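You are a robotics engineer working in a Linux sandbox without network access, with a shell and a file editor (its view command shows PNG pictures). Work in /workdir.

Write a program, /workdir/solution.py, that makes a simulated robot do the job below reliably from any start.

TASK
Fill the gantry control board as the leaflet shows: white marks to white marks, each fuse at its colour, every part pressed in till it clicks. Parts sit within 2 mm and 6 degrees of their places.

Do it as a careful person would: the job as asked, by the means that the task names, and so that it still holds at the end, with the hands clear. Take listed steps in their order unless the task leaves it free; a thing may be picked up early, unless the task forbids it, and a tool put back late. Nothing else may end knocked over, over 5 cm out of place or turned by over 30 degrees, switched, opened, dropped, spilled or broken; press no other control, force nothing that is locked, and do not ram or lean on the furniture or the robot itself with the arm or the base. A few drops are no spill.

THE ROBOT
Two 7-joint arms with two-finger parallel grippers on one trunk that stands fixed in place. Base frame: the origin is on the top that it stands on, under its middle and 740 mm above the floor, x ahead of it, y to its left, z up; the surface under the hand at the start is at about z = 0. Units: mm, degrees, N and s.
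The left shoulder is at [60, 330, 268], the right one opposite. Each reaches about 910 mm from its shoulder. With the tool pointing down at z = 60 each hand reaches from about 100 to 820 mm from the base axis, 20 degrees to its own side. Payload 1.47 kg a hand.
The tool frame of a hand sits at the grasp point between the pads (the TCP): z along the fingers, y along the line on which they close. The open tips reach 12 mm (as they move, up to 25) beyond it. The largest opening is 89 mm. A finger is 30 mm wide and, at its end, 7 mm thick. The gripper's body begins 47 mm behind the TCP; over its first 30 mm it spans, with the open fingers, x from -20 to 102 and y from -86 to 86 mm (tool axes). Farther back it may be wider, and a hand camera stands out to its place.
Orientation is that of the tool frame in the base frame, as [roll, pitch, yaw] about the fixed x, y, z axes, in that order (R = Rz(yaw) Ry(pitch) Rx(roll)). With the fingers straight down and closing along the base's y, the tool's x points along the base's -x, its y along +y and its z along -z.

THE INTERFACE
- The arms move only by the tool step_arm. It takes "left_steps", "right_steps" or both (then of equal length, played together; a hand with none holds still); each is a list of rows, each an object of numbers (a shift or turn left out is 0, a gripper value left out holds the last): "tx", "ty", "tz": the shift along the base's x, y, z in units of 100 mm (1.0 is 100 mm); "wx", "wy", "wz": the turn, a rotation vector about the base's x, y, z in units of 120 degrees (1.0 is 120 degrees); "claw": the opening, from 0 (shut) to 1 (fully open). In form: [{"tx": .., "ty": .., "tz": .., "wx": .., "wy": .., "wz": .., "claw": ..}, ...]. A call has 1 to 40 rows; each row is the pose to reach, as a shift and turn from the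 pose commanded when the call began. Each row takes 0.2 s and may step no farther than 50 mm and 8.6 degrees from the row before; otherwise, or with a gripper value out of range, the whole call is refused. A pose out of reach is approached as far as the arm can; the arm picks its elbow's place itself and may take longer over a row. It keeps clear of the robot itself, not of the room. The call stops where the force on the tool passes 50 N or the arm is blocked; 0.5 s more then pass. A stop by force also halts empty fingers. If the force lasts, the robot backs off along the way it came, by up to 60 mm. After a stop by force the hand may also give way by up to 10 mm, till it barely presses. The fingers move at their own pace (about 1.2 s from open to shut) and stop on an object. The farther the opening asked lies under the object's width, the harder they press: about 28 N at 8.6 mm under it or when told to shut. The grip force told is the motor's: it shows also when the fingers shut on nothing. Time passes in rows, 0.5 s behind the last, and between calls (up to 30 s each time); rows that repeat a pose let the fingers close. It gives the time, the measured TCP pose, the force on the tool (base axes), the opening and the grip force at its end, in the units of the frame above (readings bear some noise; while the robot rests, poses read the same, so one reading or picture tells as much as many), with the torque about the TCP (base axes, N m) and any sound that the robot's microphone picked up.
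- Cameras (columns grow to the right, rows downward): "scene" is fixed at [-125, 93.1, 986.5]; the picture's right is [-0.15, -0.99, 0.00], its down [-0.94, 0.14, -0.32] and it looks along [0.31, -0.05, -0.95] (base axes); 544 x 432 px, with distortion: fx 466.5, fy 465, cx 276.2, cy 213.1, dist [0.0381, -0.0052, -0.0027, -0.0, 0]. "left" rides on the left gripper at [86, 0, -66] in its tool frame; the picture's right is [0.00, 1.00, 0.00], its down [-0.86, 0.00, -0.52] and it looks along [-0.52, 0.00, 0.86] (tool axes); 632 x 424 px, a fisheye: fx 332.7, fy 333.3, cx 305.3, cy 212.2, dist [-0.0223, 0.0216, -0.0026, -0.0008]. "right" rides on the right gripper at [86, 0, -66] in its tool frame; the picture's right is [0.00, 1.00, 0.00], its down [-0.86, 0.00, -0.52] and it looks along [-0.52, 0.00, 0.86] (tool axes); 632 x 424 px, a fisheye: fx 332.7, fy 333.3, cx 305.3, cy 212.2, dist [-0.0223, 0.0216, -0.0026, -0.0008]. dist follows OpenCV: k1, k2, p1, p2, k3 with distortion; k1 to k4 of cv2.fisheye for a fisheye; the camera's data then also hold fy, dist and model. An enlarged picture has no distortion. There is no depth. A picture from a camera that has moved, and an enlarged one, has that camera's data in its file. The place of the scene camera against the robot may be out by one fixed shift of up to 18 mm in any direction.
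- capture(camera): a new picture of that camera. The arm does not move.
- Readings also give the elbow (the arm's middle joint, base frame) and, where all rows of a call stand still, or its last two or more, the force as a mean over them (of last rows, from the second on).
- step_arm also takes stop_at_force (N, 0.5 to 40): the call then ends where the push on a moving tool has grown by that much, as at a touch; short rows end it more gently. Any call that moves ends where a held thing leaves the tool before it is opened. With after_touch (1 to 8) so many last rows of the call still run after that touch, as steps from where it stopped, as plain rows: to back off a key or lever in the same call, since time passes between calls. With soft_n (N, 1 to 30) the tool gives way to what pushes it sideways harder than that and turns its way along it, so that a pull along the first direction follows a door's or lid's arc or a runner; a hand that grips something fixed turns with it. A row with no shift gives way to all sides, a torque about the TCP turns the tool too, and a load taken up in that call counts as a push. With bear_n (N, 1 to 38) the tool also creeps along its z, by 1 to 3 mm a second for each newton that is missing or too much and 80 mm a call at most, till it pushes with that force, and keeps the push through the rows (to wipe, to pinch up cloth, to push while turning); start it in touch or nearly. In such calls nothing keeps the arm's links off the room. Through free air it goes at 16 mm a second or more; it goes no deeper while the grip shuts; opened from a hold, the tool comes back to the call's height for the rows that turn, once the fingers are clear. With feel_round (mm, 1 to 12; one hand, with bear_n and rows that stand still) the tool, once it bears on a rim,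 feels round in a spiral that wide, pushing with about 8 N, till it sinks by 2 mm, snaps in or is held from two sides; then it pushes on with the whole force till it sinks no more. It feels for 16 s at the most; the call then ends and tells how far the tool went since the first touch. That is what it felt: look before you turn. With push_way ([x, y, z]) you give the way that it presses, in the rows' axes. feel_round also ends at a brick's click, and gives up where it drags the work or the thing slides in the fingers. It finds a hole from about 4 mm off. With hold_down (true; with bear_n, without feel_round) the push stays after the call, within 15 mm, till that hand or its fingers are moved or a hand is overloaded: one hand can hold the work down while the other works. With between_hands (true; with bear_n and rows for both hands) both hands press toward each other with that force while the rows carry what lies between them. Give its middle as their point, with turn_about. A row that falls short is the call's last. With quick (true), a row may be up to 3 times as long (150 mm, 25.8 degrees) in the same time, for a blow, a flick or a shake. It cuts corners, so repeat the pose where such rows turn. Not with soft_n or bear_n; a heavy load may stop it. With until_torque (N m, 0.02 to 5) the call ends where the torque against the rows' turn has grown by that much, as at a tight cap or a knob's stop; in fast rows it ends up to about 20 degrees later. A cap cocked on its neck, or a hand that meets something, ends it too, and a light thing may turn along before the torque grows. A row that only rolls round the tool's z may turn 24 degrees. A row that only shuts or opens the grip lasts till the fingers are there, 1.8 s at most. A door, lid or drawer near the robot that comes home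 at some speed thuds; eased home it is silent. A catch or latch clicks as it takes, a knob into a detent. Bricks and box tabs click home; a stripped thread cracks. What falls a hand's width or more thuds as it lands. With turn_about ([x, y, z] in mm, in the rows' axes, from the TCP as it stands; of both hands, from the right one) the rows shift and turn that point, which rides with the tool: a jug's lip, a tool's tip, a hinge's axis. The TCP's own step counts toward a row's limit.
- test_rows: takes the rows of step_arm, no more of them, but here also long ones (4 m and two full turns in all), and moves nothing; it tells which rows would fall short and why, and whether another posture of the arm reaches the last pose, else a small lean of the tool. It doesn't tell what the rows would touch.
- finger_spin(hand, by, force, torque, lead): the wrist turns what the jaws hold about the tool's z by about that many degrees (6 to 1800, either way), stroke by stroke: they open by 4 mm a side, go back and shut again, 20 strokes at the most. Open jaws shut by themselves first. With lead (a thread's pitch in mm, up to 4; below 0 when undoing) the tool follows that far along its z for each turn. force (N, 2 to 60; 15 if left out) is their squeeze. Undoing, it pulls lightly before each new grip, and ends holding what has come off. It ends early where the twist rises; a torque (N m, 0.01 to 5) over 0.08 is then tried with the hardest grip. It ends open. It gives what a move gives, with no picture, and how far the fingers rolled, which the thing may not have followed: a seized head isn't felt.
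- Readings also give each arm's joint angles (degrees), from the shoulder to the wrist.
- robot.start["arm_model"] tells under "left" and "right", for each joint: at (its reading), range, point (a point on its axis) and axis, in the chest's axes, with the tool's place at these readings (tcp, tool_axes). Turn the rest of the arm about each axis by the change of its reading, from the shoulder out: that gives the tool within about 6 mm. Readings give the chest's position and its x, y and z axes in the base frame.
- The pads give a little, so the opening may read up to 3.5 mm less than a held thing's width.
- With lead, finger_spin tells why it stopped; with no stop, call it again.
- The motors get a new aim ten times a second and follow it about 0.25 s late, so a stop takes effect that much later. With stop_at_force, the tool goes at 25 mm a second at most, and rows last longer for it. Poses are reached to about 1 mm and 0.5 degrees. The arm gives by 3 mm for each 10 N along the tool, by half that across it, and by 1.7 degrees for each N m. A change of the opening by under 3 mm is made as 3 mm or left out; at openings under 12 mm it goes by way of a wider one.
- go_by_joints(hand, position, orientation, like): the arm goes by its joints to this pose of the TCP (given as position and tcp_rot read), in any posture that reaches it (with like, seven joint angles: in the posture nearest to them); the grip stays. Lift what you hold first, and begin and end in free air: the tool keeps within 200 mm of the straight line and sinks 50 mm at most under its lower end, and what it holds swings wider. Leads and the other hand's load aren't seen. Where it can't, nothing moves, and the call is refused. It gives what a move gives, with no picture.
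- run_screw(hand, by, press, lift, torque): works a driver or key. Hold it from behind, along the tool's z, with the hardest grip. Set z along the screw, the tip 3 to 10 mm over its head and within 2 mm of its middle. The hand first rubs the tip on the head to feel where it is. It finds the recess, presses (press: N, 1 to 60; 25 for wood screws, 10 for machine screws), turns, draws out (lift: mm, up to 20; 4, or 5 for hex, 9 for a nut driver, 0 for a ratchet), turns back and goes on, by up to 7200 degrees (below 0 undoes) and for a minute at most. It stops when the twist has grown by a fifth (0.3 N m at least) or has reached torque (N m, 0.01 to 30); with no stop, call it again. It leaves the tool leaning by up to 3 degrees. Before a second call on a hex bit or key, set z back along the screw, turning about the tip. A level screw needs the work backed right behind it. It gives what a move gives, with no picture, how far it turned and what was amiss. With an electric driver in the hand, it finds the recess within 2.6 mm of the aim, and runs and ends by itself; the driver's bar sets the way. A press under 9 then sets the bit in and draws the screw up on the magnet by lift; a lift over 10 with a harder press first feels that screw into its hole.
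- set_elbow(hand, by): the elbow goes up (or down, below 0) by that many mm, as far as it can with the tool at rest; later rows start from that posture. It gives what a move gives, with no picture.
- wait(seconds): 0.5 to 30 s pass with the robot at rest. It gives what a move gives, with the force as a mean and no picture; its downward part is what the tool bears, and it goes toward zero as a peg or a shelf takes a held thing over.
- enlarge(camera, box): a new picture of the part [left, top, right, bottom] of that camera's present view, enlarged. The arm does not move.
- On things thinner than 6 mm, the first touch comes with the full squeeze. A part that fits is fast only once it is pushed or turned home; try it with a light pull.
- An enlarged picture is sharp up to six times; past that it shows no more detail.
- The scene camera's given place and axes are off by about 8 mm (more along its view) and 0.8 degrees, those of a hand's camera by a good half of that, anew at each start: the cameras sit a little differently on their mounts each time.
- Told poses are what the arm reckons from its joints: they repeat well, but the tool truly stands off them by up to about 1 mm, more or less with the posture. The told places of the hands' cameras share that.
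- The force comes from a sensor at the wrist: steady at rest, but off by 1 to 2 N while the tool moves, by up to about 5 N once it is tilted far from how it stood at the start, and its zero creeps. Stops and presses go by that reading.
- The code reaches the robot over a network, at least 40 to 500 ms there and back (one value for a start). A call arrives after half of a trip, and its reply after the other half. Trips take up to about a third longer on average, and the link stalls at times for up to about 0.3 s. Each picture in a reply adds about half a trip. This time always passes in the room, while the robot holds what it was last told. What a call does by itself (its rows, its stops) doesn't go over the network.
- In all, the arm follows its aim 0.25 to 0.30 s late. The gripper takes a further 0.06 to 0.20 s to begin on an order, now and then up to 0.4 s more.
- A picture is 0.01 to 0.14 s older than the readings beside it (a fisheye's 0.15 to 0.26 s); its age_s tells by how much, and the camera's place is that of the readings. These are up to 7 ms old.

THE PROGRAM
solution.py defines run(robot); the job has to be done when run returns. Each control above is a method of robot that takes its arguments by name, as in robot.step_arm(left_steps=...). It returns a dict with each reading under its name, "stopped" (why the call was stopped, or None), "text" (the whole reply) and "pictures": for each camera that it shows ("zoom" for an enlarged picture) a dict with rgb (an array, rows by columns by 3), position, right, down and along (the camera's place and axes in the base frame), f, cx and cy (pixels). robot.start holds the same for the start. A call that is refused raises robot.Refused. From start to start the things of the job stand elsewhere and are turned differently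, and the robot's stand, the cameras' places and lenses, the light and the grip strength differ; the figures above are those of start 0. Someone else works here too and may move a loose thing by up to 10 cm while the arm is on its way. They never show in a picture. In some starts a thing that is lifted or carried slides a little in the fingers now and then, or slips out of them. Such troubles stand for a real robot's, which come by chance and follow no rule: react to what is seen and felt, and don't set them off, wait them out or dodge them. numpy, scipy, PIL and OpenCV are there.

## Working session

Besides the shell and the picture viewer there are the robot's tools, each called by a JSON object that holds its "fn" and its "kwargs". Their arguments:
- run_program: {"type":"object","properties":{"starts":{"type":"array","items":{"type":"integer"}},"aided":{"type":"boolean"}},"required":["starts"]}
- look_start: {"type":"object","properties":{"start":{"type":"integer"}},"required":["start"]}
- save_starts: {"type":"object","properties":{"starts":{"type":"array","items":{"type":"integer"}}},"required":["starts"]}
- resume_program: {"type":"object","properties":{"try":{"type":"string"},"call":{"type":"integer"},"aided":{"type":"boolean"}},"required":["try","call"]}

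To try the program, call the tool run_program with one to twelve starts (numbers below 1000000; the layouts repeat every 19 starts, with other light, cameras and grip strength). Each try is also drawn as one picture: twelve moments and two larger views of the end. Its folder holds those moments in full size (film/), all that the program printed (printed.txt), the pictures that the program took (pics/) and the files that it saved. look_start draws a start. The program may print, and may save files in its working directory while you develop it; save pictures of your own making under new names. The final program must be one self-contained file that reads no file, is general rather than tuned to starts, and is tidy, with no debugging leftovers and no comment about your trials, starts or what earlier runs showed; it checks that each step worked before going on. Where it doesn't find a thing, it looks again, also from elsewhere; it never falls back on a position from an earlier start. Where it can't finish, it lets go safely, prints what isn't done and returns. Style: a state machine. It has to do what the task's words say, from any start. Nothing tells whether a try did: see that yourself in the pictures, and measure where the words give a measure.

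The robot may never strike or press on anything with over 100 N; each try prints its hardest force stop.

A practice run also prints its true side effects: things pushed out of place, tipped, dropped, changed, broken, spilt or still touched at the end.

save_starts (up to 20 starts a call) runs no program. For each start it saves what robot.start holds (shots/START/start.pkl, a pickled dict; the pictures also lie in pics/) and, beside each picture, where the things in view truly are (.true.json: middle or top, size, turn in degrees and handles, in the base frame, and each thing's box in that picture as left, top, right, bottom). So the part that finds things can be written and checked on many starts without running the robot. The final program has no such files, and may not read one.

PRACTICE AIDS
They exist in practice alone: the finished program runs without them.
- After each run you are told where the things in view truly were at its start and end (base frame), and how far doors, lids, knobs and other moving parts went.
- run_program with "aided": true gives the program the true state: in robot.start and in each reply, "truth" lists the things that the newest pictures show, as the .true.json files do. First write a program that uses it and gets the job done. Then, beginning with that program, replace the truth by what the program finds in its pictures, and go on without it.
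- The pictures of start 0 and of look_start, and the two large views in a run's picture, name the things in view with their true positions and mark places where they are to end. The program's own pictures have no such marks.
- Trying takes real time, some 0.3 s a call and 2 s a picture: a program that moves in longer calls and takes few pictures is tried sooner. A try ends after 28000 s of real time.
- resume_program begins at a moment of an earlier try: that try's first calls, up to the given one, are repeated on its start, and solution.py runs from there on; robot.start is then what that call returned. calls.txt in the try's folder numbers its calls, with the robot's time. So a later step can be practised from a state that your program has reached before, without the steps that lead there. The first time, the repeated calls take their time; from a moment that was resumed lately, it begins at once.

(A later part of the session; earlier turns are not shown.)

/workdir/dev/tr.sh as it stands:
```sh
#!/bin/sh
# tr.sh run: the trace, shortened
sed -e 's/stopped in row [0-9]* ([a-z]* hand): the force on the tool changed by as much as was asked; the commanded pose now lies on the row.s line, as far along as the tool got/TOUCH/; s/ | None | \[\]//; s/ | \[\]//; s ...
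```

```bash
cd /workdir; dev/tr.sh 039_start1101 | grep -v "{} pos" | grep -v "^ *[0-9]* go_by\|^ *[0-9]* *left_steps\|^ *[0-9]* *right_steps" | cut -c1-170 | head -40; cat dev/spy.py
```

```text
[S0 c0 t=0 real=0] begin None
[S1 c2 t=2 real=1] survey None
 stock#20 blue f [327, -28, 4] t19 0.70; proces [153, 426, 9] t1 0.67; relay [339, 401, 17] t0 0.67; relay [228, 319, 17] t0 0.67; driver [408, 444, 11] t0 0.62; yellow [
[S2 c77 t=102 real=300] choose None
[S3 c77 t=102 real=300] locate PROCESSOR
[S4 c77 t=102 real=300] approach PROCESSOR
 plan [153.21 425.63 9.55] ('left', 12.9, 'hold0 w50 +13 z[0. -0.4 -0.92] x[0. 0.92 -0.4] tip[0. -0.24 1.45] A50')
[S5 c80 t=139 real=323] aim PROCESSOR
 followed#21 processor worth 0.67 sup 0.80 moved [-0.62 -0.92 0.2] turned [0.15 0.07 -0.14]
[S6 c82 t=140 real=324] pick PROCESSOR
 #85 left {'saf': 4.0} pos [155.3, 434.4, 29.4] F [-0.4, 0.6, 0.3] w 62.7 g 0.0
[S7 c88 t=148 real=328] route PROCESSOR
 held#22 processor worth 0.61 sup 0.83 moved [-0.17 -0.18 -0.3] turned [-0.01 -0.02 0.04]
[S8 c90 t=149 real=331] lay_down PROCESSOR
 #94 left {'saf': 4.0} pos [235.2, -110.8, 41.0] F [-0.1, 0.4, 0.5] w 38.1 g 1.0 | stopped in row 6 (left hand): the held thing left the tool; the commanded pose is now t
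 TROUBLE the spot on the table is not free
[S9 c96 t=159 real=338] recover PROCESSOR
[S10 c100 t=164 real=340] search PROCESSOR
 stock#23 relay [339, 401, 17] t0 0.67; relay [228, 319, 17] t0 0.67; driver [408, 444, 11] t0 0.62; termin [187, -50, 12] t0 0.55; driver [204, 168, 11] t0 0.54; red fu 
[S11 c104 t=171 real=350] locate PROCESSOR
 inspect [248.81 -89.34 9.33] (([248.54, -89.3 , 9.89]), ([-0., 0., -1.]), 0.6)
[S12 c113 t=187 real=364] approach PROCESSOR
 plan [248.54 -89.3 9.47] ('left', 4.8, 'hold0 w50 +13 z[0. -0. 1.] x[0. -1. -0.] tip[0. -0. 6.01] A88')
[S13 c117 t=199 real=370] aim PROCESSOR
 followed#27 processor worth 0.60 sup 0.71 moved [0.68 1.29 0.01] turned [0.34 0.01 -0.01]
[S14 c119 t=200 real=372] pick PROCESSOR
 #122 left {'saf': 4.0} pos [248.8, -88.4, 29.9] F [0.3, 0.3, 0.0] w 62.7 g 0.1
[S15 c125 t=208 real=376] route PROCESSOR
 held#28 processor worth 0.54 sup 0.67 moved [-0.2 0.05 -0.43] turned [-0.47 0.95 0.4]
 meeting hold0 w50 +13 z[-0.01 0.02 1.] x[-0.01 -1. 0.02] tip[-0.07 0.31 6.45] A88 -> hold1 w12 +11 z[0. 0. -1.] x[-1. 0. 0.] tip[-1. 0. 6.1] A172 [('left', ([289.01, -12
[S16 c127 t=209 real=379] pass_over PROCESSOR
 REFUSED go_by_joints left it found no way there; n from [361. 155.7 356.6] [28. -25. 2. 120. 1. 85. 151.] to [289.01 -12.4 104.49] [23. 21. 1. 157. 114. 89. 152.]
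 followed#29 processor worth 0.56 sup 0.83 moved [-1.16 -0.99 -0.24] turned [-2.25 1.16 0.21]
 #139 right {'saf': 4.0} pos [289.3, -61.4, 103.8] F [0.7, -0.1, -1.5] w 22.7 g 0.1
[S17 c142 t=235 real=398] route PROCESSOR
 held#30 processor worth 0.38 sup 0.78 moved [0.05 0.06 -0.14] turned [-0.03 -0.36 -0.02]
[S18 c144 t=236 real=400] insert PROCESSOR
 held#31 processor worth 0.49 sup 0.76 moved [0.11 -0.02 -0.08] turned [0.02 0.16 -0.01]
 goal [366.09 41.23 51.53] from here [-0.75 0.67 -15.67 0.21 0.1 0.05] hold1 w12 +11 z[-0. 0. -1.] x[-1. 0. 0.] tip[-1.22 0.02 6.4] A172
 held#32 processor worth 0.50 sup 0.77 moved [0.07 -0.07 -0.11] turned [-0.02 -0.01 0.07]


# ---- development aids
import pickle, time, os, traceback, re
np.set_printoptions(suppress=True, precision=2, linewidth=170)
LOG = []; MOVES = []; TRACE = open('trace.txt', 'w')
def say(*a): print(*a, file=TRACE, flush=True)
class Spy:
    def __init__(s, robot):
        s.r = robot; s.start = robot.start; s.Refused = robot.Refused; s.last = dict(robot.start); s.tag = None; s.n = 0; s.job = None
    def __getattr__(s, name):
        def f(**k):
            try:
                r = getattr(s.r, name)(**k)
            except s.Refused as e:
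                h = k.get('hand', 'left'); say('      REFUSED', name, h, str(e)[:24], 'from', np.array(s.last[h + '_position']), np.round(s.last[h + '_joint angles']), 'to', np.array(k.get('position', 0)), np.round(k.get('like', 0)))
                MOVES.append(dict(ok=False, k=k, last={a: b for a, b in s.last.items() if a not in ('pictures', 'text', 'truth')})); raise
            if name == 'go_by_joints': MOVES.append(dict(ok=True, k=k, last={a: b for a, b in s.last.items() if a not in ('pictures', 'text', 'truth')}, after=r[k['hand'] + '_joint angles'], took=r['time'] - s.last['time']))
            s.n += 1
            if name != 'test_rows': s.last.update(r)
            elif 'every row is in reach' not in r['text']: say('      test:', r['text'][:260].replace('\n', ' '))
            if name == 'enlarge':
                LOG.append(dict(tag=s.tag, camera=s.job and s.job.rig.camera(k['camera']), n=s.n, hand=k['camera'], picture=r['pictures']['zoom'], truth=r.get('truth'),
                                reading={a: b for a, b in s.last.items() if a not in ('pictures', 'text', 'truth')}))
            extra = {a: b for a, b in k.items() if not a.endswith('_steps')} if name == 'step_arm' else {}
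            sound = r.get('heard') or []
            h = 'left' if 'left_steps' in k or k.get('hand') == 'left' else 'right'
            claw = name == 'step_arm' and 'claw' in k[h + '_steps'][0]
            if extra or sound or r.get('stopped') or claw:
                say(f'      #{s.n} {name} {h} {extra} pos {r.get(h + "_position")} F {r.get(h + "_ft_force")} w {r.get(h + "_gripper_width")} g {r.get(h + "_grip_force")} | {r.get("stopped")} | {sound}')
            return r
        return f
def save_log():
    for l in LOG:
        l['picture'] = dict(l['picture'], rgb=cv2.imencode('.jpg', l['picture']['rgb'], [cv2.IMWRITE_JPEG_QUALITY, 96, cv2.IMWRITE_JPEG_SAMPLING_FACTOR, cv2.IMWRITE_JPEG_SAMPLING_FACTOR_444])[1])
    pickle.dump(LOG, open('log.pkl', 'wb'))
def desc(g): return f'hold{g.hold.axis} w{g.hold.width} +{g.opening-g.hold.width:.0f} z{g.tool[:3,2]} x{g.tool[:3,0]} tip{apply(g.tool,(0,0,tip_reach(g.hold.width)))} A{g.contact():.0f}'
def wrap_method(cls, name, after):
    old = getattr(cls, name)
    def new(self, *a, **k):
        r = old(self, *a, **k); after(self, r, *a, **k); return r
    setattr(cls, name, new)
_followed = followed
def followed(view, part, stiffness, rotations, slack, *more):
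    r = _followed(view, part, stiffness, rotations, slack, *more)
    say(f'    followed#{len(LOG)-1} {part.kind.name} worth {r.worth:.2f} sup {r.support:.2f} moved {r.middle - part.middle} turned {untwist(inverse(part.pose) @ r.pose)[3:]}')
    LOG[-1].setdefault('fits', []).append((part.kind.name, part.pose, r.pose, r.worth)); LOG[-1]['camera'] = view.camera
    return r
_in_fingers = in_fingers
def in_fingers(view, part, tool, play):
    r = _in_fingers(view, part, tool, play)
    say(f'    held#{len(LOG)-1} {part.kind.name} worth {r.worth:.2f} sup {r.support:.2f} moved {(r.middle - part.middle) @ tool[:3,:3]} turned {untwist(inverse(tool) @ r.pose @ inverse(part.pose) @ tool)[3:]}')
    LOG[-1].setdefault('fits', []).append((part.kind.name, part.pose, r.pose, r.worth)); LOG[-1]['camera'] = view.camera
    return r
wrap_method(Planner, 'picking', lambda s, m, p, so: say('    plan', p.middle, m and (m.hand, round(float(m.cost), 1), desc(m.grasp))))
wrap_method(Hands, 'sight_socket', lambda s, g, *a, **k: say('    goal', g[:3, 3], 'from here', untwist(inverse(g) @ s.rig.tool(s.hand)), desc(s.grasp)))
wrap_method(Scout, 'inspect', lambda s, m, p: say('    inspect', p.middle, m and (m.middle, m.pose[2, :3], round(float(m.worth), 2))))
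wrap_method(Hands, 'height_seen', lambda s, h, *a: say(f'    height#{len(LOG)-1}', h))
wrap_method(Planner, 'meeting', lambda s, m, h, a, b: say('    meeting', desc(a), '->', desc(b), m and [(x.hand, x.pose[:3, 3], x.pose[:3, 2]) for x in m]))
def snapshot(job):
    b = job.bench; P = lambda p: (p.kind.name, p.pose, p.worth); h = job.hands
    return dict(board=b.board, leaflet=b.leaflet, holder=b.holder, corr=dict(job.rig.correction), mount=job.rig.mount, loose=[P(p) for p in b.loose], doubtful=[P(p) for p in b.doubtful],
                seated={s.name: P(p) for s, p in b.seated.items()}, aim=dict(job.rig.aim), res=[])
def restore(job, d):
    b = job.bench; P = lambda t: Part(next(k for k in KINDS if k.name == t[0]), t[1], t[2])
    b.board, b.leaflet, b.holder, job.rig.correction, job.rig.mount, job.rig.aim = d['board'], d['leaflet'], d['holder'], d['corr'], d['mount'], d['aim']
    b.loose, b.doubtful = [P(t) for t in d['loose']], [P(t) for t in d['doubtful']]
    b.seated = {s: P(d['seated'][s.name]) for s in SOCKETS if s.name in d['seated']}; job.scout.tours = 1
def freeze(o, memo):
    if id(o) in memo: return memo[id(o)]
    if isinstance(o, Kind): return {'@': 'kind', 'n': o.name}
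    if isinstance(o, Socket): return {'@': 'socket', 'n': o.name}
    if isinstance(o, (Part, Grasp, Move, Hold, Effort)):
        memo[id(o)] = d = {'@': type(o).__name__}; d['v'] = {k: freeze(v, memo) for k, v in vars(o).items()}; return d
    if isinstance(o, dict): return {'@': 'dict', 'v': [(freeze(k, memo), freeze(v, memo)) for k, v in o.items()]}
    if isinstance(o, (list, tuple)): return type(o)(freeze(v, memo) for v in o)
    return o.copy() if isinstance(o, np.ndarray) else o
def thaw(o, memo):
    if isinstance(o, (list, tuple)): return type(o)(thaw(v, memo) for v in o)
    if not isinstance(o, dict): return o
    if id(o) in memo: return memo[id(o)]
    t = o['@']
    if t == 'kind': return next(k for k in KINDS if k.name == o['n'])
    if t == 'socket': return next(k for k in SOCKETS if k.name == o['n'])
    if t == 'dict': return {thaw(k, memo): thaw(v, memo) for k, v in o['v']}
    memo[id(o)] = r = globals()[t](**{k: thaw(v, memo) for k, v in o['v'].items()}); return r
def holders(job): return dict(job=job, bench=job.bench, mover=job.mover, hands=job.hands, scout=job.scout, planner=job.planner, rig=job.rig)
SKIP = ('rig', 'bench', 'mover', 'hands', 'scout', 'planner', 'robot', 'reading', 'arms', 'lenses', 'postures')
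def full(job): return freeze({n: {k: v for k, v in vars(o).items() if k not in SKIP and not callable(v)} for n, o in holders(job).items()}, {})
def unfull(job, d):
    for n, attrs in thaw(d, {}).items(): vars(holders(job)[n]).update(attrs)
SNAPS = {}; STATES = []
def traced(robot, resume=None, only=None, state=None):
    """resume=(run, call) restores the bench at a choose; state=(run, index) restores everything at any state"""
    robot = Spy(robot); t0 = time.time(); old = resume or state
    if old:
        first = f'/workdir/runs/{old[0]}/start.pkl'
        first = pickle.load(open(first if os.path.exists(first) else f'/workdir/shots/{old[0].split("start")[1]}/start.pkl', 'rb'))
        now = {**first, **robot.start, 'pictures': first['pictures']}
        robot.start = first; job = Job(robot); job.rig.reading = dict(now); robot.last = dict(now)
    else:
        job = Job(robot)
    robot.job = job
    pickle.dump({k: v for k, v in robot.start.items()}, open('start.pkl', 'wb'))
    for name in [n for n in vars(Job) if not n.startswith('_') and n != 'run' and callable(getattr(Job, n)) and getattr(Job, n).__code__.co_argcount == 1]:
        def w(f=getattr(job, name), name=name):
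            robot.tag = (name, job.socket and job.socket.name)
            if name == 'choose': SNAPS[robot.n] = snapshot(job)
            say(f'[S{len(STATES)} c{robot.n} t={job.rig.reading["time"]:.0f} real={time.time() - t0:.0f}] {name} {job.socket and job.socket.name}')
            STATES.append(dict(name=name, n=robot.n, time=job.rig.reading['time'], state=full(job), reading={a: b for a, b in job.rig.reading.items() if a not in ('pictures', 'text', 'truth')}))
            try: return f()
            except Trouble as e: say('  TROUBLE', e); raise
            except Exception: say('  BUG', traceback.format_exc()[-900:]); raise
        w.__name__ = name
        setattr(job, name, w)
    if resume:
        d = pickle.load(open(f'/workdir/runs/{resume[0]}/snaps.pkl', 'rb'))[resume[1]]; robot.n = resume[1]
        restore(job, d); job.begin = job.choose; job.done = list(job.bench.seated)
    if state:
        d = pickle.load(open(f'/workdir/runs/{state[0]}/states.pkl', 'rb'))[state[1]]; robot.n = d['n']
        unfull(job, d['state']); job.rig.reading = {**d['reading'], **{k: v for k, v in now.items() if k in d['reading'] and first.get(k) is not v}}; job.begin = getattr(job, d['name'])
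    if only is not None: job.agenda = [s for s in SOCKETS if s.name in only]
    try: job.run()
    except Exception: print(traceback.format_exc()[-900:])
    finally:
        save_log(); pickle.dump(SNAPS, open('snaps.pkl', 'wb')); pickle.dump(STATES, open('states.pkl', 'wb')); pickle.dump(MOVES, open('moves.pkl', 'wb'))
        if SNAPS: pickle.dump(SNAPS[min(SNAPS)], open('bench.pkl', 'wb'))
    print('time', job.rig.reading['time'], 'real', round(time.time() - t0), 'seated', len(job.done))
wrap_method(Planner, 'nudging', lambda s, m, p: say('    nudging', p.middle, m and (m[1].hand, m[1].pose[:3, 3], m[1].pose[:3, 0], m[1].pose[:3, 2], m[0].way, m[0].opening)))
_righted = righted
def righted(view, part):
    r = _righted(view, part)
    if r is not part: say(f'    RIGHTED#{len(LOG)-1} {part.kind.name} {part.worth:.2f}/{part.support:.2f} -> {r.worth:.2f}/{r.support:.2f}')
    return r
_brief = lambda P: '; '.join(f'{p.kind.name[:6]} {p.middle.round().astype(int).tolist()} t{lean(p.pose[:3,2]):.0f} {p.worth:.2f}' for p in P)
wrap_method(Scout, 'take_stock', lambda s, r, *a: say(f'    stock#{len(LOG)-1}', _brief(s.bench.loose), '|| doubtful', _brief(sorted(s.bench.doubtful, key=lambda p: -p.worth)[:4])))
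```

```bash
cd /workdir; cat > dev/st.sh <<'E'
#!/bin/sh
# st.sh run: states only, compact
/workdir/dev/tr.sh $1 | grep "^\[S\|TROUBLE\|BUG" | sed -e 's/ real=[0-9]*//; s/ t=[0-9]*//' | awk '/^\[S/ {k=$4" "$5; if (k!=last) printf "\n%s %s %s:", $1,$2,k; last=k; printf " %s", $3; next} {printf " <%s>", substr($0,10,40)} END {print ""}'
E
chmod +x dev/st.sh; for s in 1101 1105 1110; do echo == $s; dev/st.sh 039_start$s | cut -c1-900; done
```

```text
== 1101

[S0 c0] None : begin survey choose
[S3 c77] PROCESSOR : locate approach aim pick route lay_down <the spot on the table is not free> recover search locate approach aim pick route pass_over route insert release verify choose
[S22 c159] DRIVER X: locate approach aim pick route insert release verify choose
[S31 c186] DRIVER Y: locate approach aim pick route insert <injected drop> recover search locate approach aim pick route insert release verify choose
[S48 c246] DRIVER Z: locate approach aim pick route pass_over route insert release verify choose
[S59 c300] MOTOR X: locate approach aim pick route insert release verify choose
[S68 c327] MOTOR Y: locate approach aim pick route insert <injected drop> recover search locate approach aim pick route pass_over route insert release verify choose
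[S87 c407] MOTOR Z: locate approach aim pick route insert <injected drop> recover search locate approach aim pick route pass_over route insert release verify choose
[S106 c487] 2200 uF: locate approach aim pick route lay_down locate approach aim pick route pass_over route insert <injected drop> recover search locate locate survey locate locate locate locate locate survey locate locate locate locate locate survey locate locate locate locate locate survey give_up choose
[S145 c777] 20 A: locate approach aim pick route lay_down locate approach aim pick route pass_over route insert <injected drop> recover search locate approach aim pick route lay_down locate approach aim pick route pass_over route insert release verify choose
[S178 c939] 15 A: locate approach aim pick route lay_down locate approach aim pick route pass_over route insert release verify choose
[S195 c1026] 10 A: locate approach aim pick route pass_over route insert release verify choose
[S206 c1085] RELAY A: locate approach aim pick route insert release verify choose
[S215 c1114] RELAY B: locate approach aim pick route insert release verify choose
[S224 c1143] None : review choose
[S226 c1166] 2200 uF: locate locate locate survey locate approach aim pick route lay_down locate approach aim pick route pass_over route insert release verify choose
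[S247 c1306] None : review finish
== 1105

[S0 c0] None : begin survey choose
[S3 c73] PROCESSOR : locate approach aim pick route insert <injected drop> recover search locate survey locate survey locate survey locate survey give_up choose
[S21 c216] DRIVER X: locate approach aim pick route insert release verify choose
[S30 c244] DRIVER Y: locate approach aim pick route insert release verify choose
[S39 c274] DRIVER Z: locate approach aim pick route insert release verify choose
[S48 c303] MOTOR X: locate approach aim pick route insert release verify choose
[S57 c331] MOTOR Y: locate approach aim pick route insert release verify choose
[S66 c359] MOTOR Z: locate approach aim search locate approach aim pick route pass_over route insert <injected drop> recover search locate approach aim pick route pass_over route insert release verify choose
[S91 c479] 2200 uF: locate approach aim pick route pass_over route insert release verify choose
[S102 c536] 20 A: locate approach aim pick <the right hand was stopped in row 7 (rig> recover search locate approach aim pick route lay_down locate approach aim pick route pass_over route insert release verify choose
[S125 c653] 15 A: locate approach aim pick route pass_over route insert release verify choose
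[S136 c709] 10 A: locate approach aim search locate approach aim search locate locate approach aim pick route lay_down locate approach aim search locate approach aim search locate approach aim pick route lay_down locate approach aim pick route pass_over route insert release verify choose
[S176 c924] RELAY A: locate approach aim pick route insert release verify choose
[S185 c953] RELAY B: locate approach aim pick route insert release verify choose
[S194 c981] None : review choose
[S196 c1002] PROCESSOR : locate approach aim pick route pass_over route insert release verify choose
[S207 c1057] None : review finish
== 1110

[S0 c0] None : begin survey choose
[S3 c74] PROCESSOR : locate approach aim pick route lay_down locate approach aim pick route insert <injected drop> recover search locate approach aim pick route pass_over route insert release verify choose
[S28 c180] DRIVER X: locate approach aim approach aim pick route insert release verify choose
[S39 c212] DRIVER Y: locate approach aim pick route insert release verify choose
[S48 c241] DRIVER Z: locate approach aim pick route insert release verify choose
[S57 c270] MOTOR X: locate approach aim approach aim pick route insert release verify choose
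[S68 c302] MOTOR Y: locate approach aim pick route insert release verify choose
[S77 c329] MOTOR Z: locate approach aim pick route insert release verify choose
[S86 c366] 2200 uF: locate approach aim pick route pass_over route insert release verify choose
[S97 c420] 20 A: locate approach aim pick route lay_down locate approach aim pick route pass_over route insert <injected drop> recover search locate approach aim pick route lay_down locate approach aim pick route pass_over route insert release verify choose
[S130 c597] 15 A: locate approach aim pick route lay_down locate approach aim pick route pass_over route insert <injected drop> recover search locate approach aim pick route pass_over route insert release verify choose
[S157 c736] 10 A: locate approach aim pick route pass_over route insert release verify choose
[S168 c796] RELAY A: locate approach aim pick route insert <injected drop> recover search locate approach aim pick route insert release verify choose
[S185 c855] RELAY B: locate approach aim pick route pass_over route insert release verify press verify choose
[S198 c918] None : review choose
[S200 c956] PROCESSOR : verify press verify choose
[S204 c967] None : review finish
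```

```bash
cd /workdir; dev/tr.sh 039_start1105 | sed -n '/^\[S3 /,/^\[S22 /p' | cut -c1-700; echo; dev/tr.sh 039_start1105 | grep "stock#" | cut -c1-120; dev/tr.sh 039_start1105 | sed -n '/^\[S196 /,/^\[S201 /p' | cut -c1-300
```

```text
[S3 c73 t=92 real=343] locate PROCESSOR
[S4 c73 t=92 real=343] approach PROCESSOR
 plan [28.28 138.76 9.51] ('right', 5.0, 'hold1 w12 +13 z[0.21 0. -0.98] x[0.98 0. 0.21] tip[-13.03 0. 7.38] A62')
 #74 right {} pos [365.8, -441.1, 318.1] F [0.1, 0.2, 0.1] w 25.2 g 0.1
[S5 c79 t=136 real=364] aim PROCESSOR
 followed#22 processor worth 0.73 sup 0.86 moved [-0.27 -0.28 0.01] turned [0. 0.13 0.15]
[S6 c81 t=138 real=366] pick PROCESSOR
 #84 right {'saf': 4.0} pos [36.5, 154.9, 37.8] F [0.1, 0.8, -0.1] w 25.2 g 0.1
 #85 right {} pos [36.6, 154.8, 37.8] F [0.3, 0.4, 0.1] w 12.4 g 27.7
[S7 c87 t=145 real=371] route PROCESSOR
 held#23 processor worth 0.58 sup 0.82 moved [-0.19 0.11 -0.15] turned [-0. -0.58 -0.05]
[S8 c89 t=146 real=372] insert PROCESSOR
 #93 right {} pos [274.0, 3.4, 103.3] F [0.8, 0.6, 0.3] w 88.4 g 0.1
 DROP processor [289.58 5.8 73.68]
 TROUBLE injected drop
[S9 c93 t=156 real=378] recover PROCESSOR
 #94 right {} pos [273.8, 3.2, 103.2] F [0.4, 0.6, -0.1] w 0.0 g 20.5
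 #95 right {} pos [273.8, 3.2, 103.2] F [0.5, 0.6, -0.1] w 32.0 g 0.0
[S10 c97 t=161 real=380] search PROCESSOR
 #100 right {} pos [260.8, 5.1, 349.1] F [0.5, 0.3, -0.3] w 88.8 g 0.1
 stock#24 relay [369, 277, 17] t0 0.72; relay [183, 131, 17] t0 0.70; driver [124, 221, 11] t0 0.59; yellow [237, -133, 10] t90 0.59; capaci [406, -267, 9] t90 0.58; driver [441, 289, 11] t1 0.53; termin [382, -161, 12] t0 0.53; driver [182, 55, 11] t0 0.48; blue f [434, -15, 3] t90 0.47; termin [371, -113, 6] t90 0.44; termin [391, 22, 12] t0 0.39; red fu [243, 52, 16] t12 0.23 || doubtful yellow [251, 26, 24] t1 0.22; red fu [237, -157, 21] t39 0.19
[S11 c102 t=167 real=393] locate PROCESSOR
[S12 c102 t=167 real=393] survey PROCESSOR
 stock#36 relay [184, 131, 17] t0 0.77; relay [370, 277, 18] t0 0.73; yellow [237, -133, 9] t90 0.64; driver [124, 221, 11] t0 0.60; driver [441, 289, 11] t0 0.60; blue f [435, -15, 3] t90 0.55; termin [392, 22, 12] t1 0.53; driver [183, 55, 11] t1 0.52; capaci [406, -267, 9] t90 0.49; termin [372, -113, 7] t90 0.48; termin [382, -161, 12] t0 0.47; red fu [244, 49, 16] t39 0.31 || doubtful red fu [287, -254, 24] t36 0.24; red fu [219, -149, 22] t40 0.22; yellow [242, 25, 24] t1 0.21; capaci [377, 375, 9] t90 0.16
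[S13 c140 t=221 real=489] locate PROCESSOR
[S14 c140 t=221 real=489] survey PROCESSOR
 stock#47 relay [370, 276, 17] t0 0.75; relay [184, 132, 17] t0 0.68; yellow [237, -132, 9] t90 0.62; driver [441, 288, 11] t1 0.60; termin [382, -161, 12] t0 0.60; capaci [406, -267, 9] t90 0.58; driver [124, 221, 11] t1 0.52; blue f [435, -15, 3] t90 0.52; termin [372, -112, 6] t90 0.51; termin [391, 22, 12] t0 0.47; driver [183, 56, 11] t0 0.47; red fu [243, 48, 16] t156 0.32 || doubtful red fu [199, -308, 22] t90 0.26; red fu [239, -162, 21] t122 0.22; capaci [637, 384, 9] t90 0.16; yellow [231, -36, 21] t91 0.16
[S15 c178 t=303 real=633] locate PROCESSOR
[S16 c178 t=303 real=633] survey PROCESSOR
 stock#59 relay [370, 276, 17] t0 0.73; relay [184, 131, 17] t0 0.70; termin [382, -161, 12] t0 0.60; driver [442, 289, 11] t0 0.59; blue f [435, -15, 3] t90 0.56; capaci [406, -267, 9] t90 0.55; driver [123, 220, 11] t0 0.54; termin [392, 22, 12] t1 0.54; yellow [237, -133, 9] t90 0.53; driver [183, 55, 11] t0 0.53; termin [372, -114, 6] t90 0.52; red fu [243, 50, 17] t35 0.37 || doubtful red fu [244, -167, 22] t37 0.31; capaci [347, 383, 9] t90 0.21; red fu [287, -256, 22] t45 0.21; red fu [214, -154, 22] t140 0.19
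[S17 c216 t=382 real=828] locate PROCESSOR
[S18 c216 t=382 real=828] survey PROCESSOR
[S19 c216 t=382 real=828] give_up PROCESSOR
[S20 c216 t=382 real=828] choose PROCESSOR
[S21 c216 t=382 real=828] locate DRIVER X
[S22 c216 t=382 real=828] approach DRIVER X

 stock#21 relay [369, 277, 17] t0 0.72; relay [182, 131, 17] t0 0.71; driver [183, 56, 11] t0 0.61; driver [124, 221, 11
 stock#24 relay [369, 277, 17] t0 0.72; relay [183, 131, 17] t0 0.70; driver [124, 221, 11] t0 0.59; yellow [237, -133, 
 stock#36 relay [184, 131, 17] t0 0.77; relay [370, 277, 18] t0 0.73; yellow [237, -133, 9] t90 0.64; driver [124, 221, 
 stock#47 relay [370, 276, 17] t0 0.75; relay [184, 132, 17] t0 0.68; yellow [237, -132, 9] t90 0.62; driver [441, 288, 
 stock#59 relay [370, 276, 17] t0 0.73; relay [184, 131, 17] t0 0.70; termin [382, -161, 12] t0 0.60; driver [442, 289, 
 stock#89 relay [370, 276, 17] t0 0.73; relay [184, 131, 17] t0 0.70; capaci [406, -267, 9] t90 0.55; blue f [435, -14, 
 stock#97 relay [370, 276, 17] t0 0.73; relay [184, 131, 17] t0 0.70; capaci [406, -267, 9] t90 0.55; yellow [237, -133,
 stock#122 relay [370, 276, 17] t0 0.73; relay [184, 131, 17] t0 0.70; yellow [246, -147, 3] t90 0.55; blue f [435, -15,
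 stock#152 relay [370, 276, 17] t0 0.73; relay [183, 132, 17] t0 0.72; red fu [242, 52, 16] t26 0.31 || doubtful 
 stock#157 relay [370, 276, 17] t0 0.73; relay [183, 131, 17] t0 0.72; red fu [242, 51, 16] t27 0.32 || doubtful 
 stock#161 relay [370, 276, 17] t0 0.73; relay [183, 131, 17] t0 0.71; proces [241, 36, 24] t62 0.23 || doubtful red fu 
 stock#171 proces [290, 237, 12] t62 1.00; relay [183, 131, 17] t0 0.73; relay [370, 276, 17] t0 0.73; red fu [243, 49, 
 stock#176 proces [290, 237, 12] t62 1.00; relay [183, 131, 17] t0 0.73; relay [370, 276, 17] t0 0.73; red fu [242, 50, 
[S196 c1002 t=1652 real=2258] locate PROCESSOR
 #1004 left {} pos [294.7, 231.7, 125.0] F [0.6, 0.4, 0.1] w 88.8 g 0.1
 inspect [290. 236.81 11.52] (([289.79, 236.99, 11.61]), ([-0. , 0.89, 0.46]), 0.63)
[S197 c1013 t=1668 real=2275] approach PROCESSOR
 plan [289.79 236.99 11.48] ('right', 6.3, 'hold0 w50 +13 z[0. -0.96 -0.27] x[0. 0.27 -0.96] tip[0. 4.17 3.17] A26')
 #1014 right {} pos [365.6, -441.9, 317.9] F [0.1, 0.6, 0.2] w 62.8 g 0.1
[S198 c1018 t=1691 real=2294] aim PROCESSOR
 followed#217 processor worth 0.70 sup 0.81 moved [0.97 -0.04 0.02] turned [-0.57 0.02 -0.05]
[S199 c1020 t=1692 real=2296] pick PROCESSOR
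 #1023 right {'saf': 4.0} pos [290.5, 244.2, 37.7] F [0.3, 0.1, 0.5] w 62.8 g 0.0
 #1024 right {} pos [290.5, 244.3, 38.2] F [0.4, 0.4, 1.0] w 50.0 g 26.9
[S200 c1026 t=1700 real=2301] route PROCESSOR
 held#218 processor worth 0.56 sup 0.75 moved [0.14 0.06 0.01] turned [0.14 -0.37 -0.02]
 meeting hold0 w50 +13 z[0. -0.96 -0.28] x[0. 0.28 -0.96] tip[-0.08 4.73 3.54] A22 -> hold1 w12 +11 z[0. 0. -1.] x[-1. 0. 0.] tip[-1. 0. 6.1] A172 [('right', ([289.13, -153.92, 109.17]), ([-0. , 0.48, -0.87])), ('left', ([290., -120., 105.]), ([0. , -0.71, -0.71]))]
[S201 c1028 t=1701 real=2304] pass_over PROCESSOR
```

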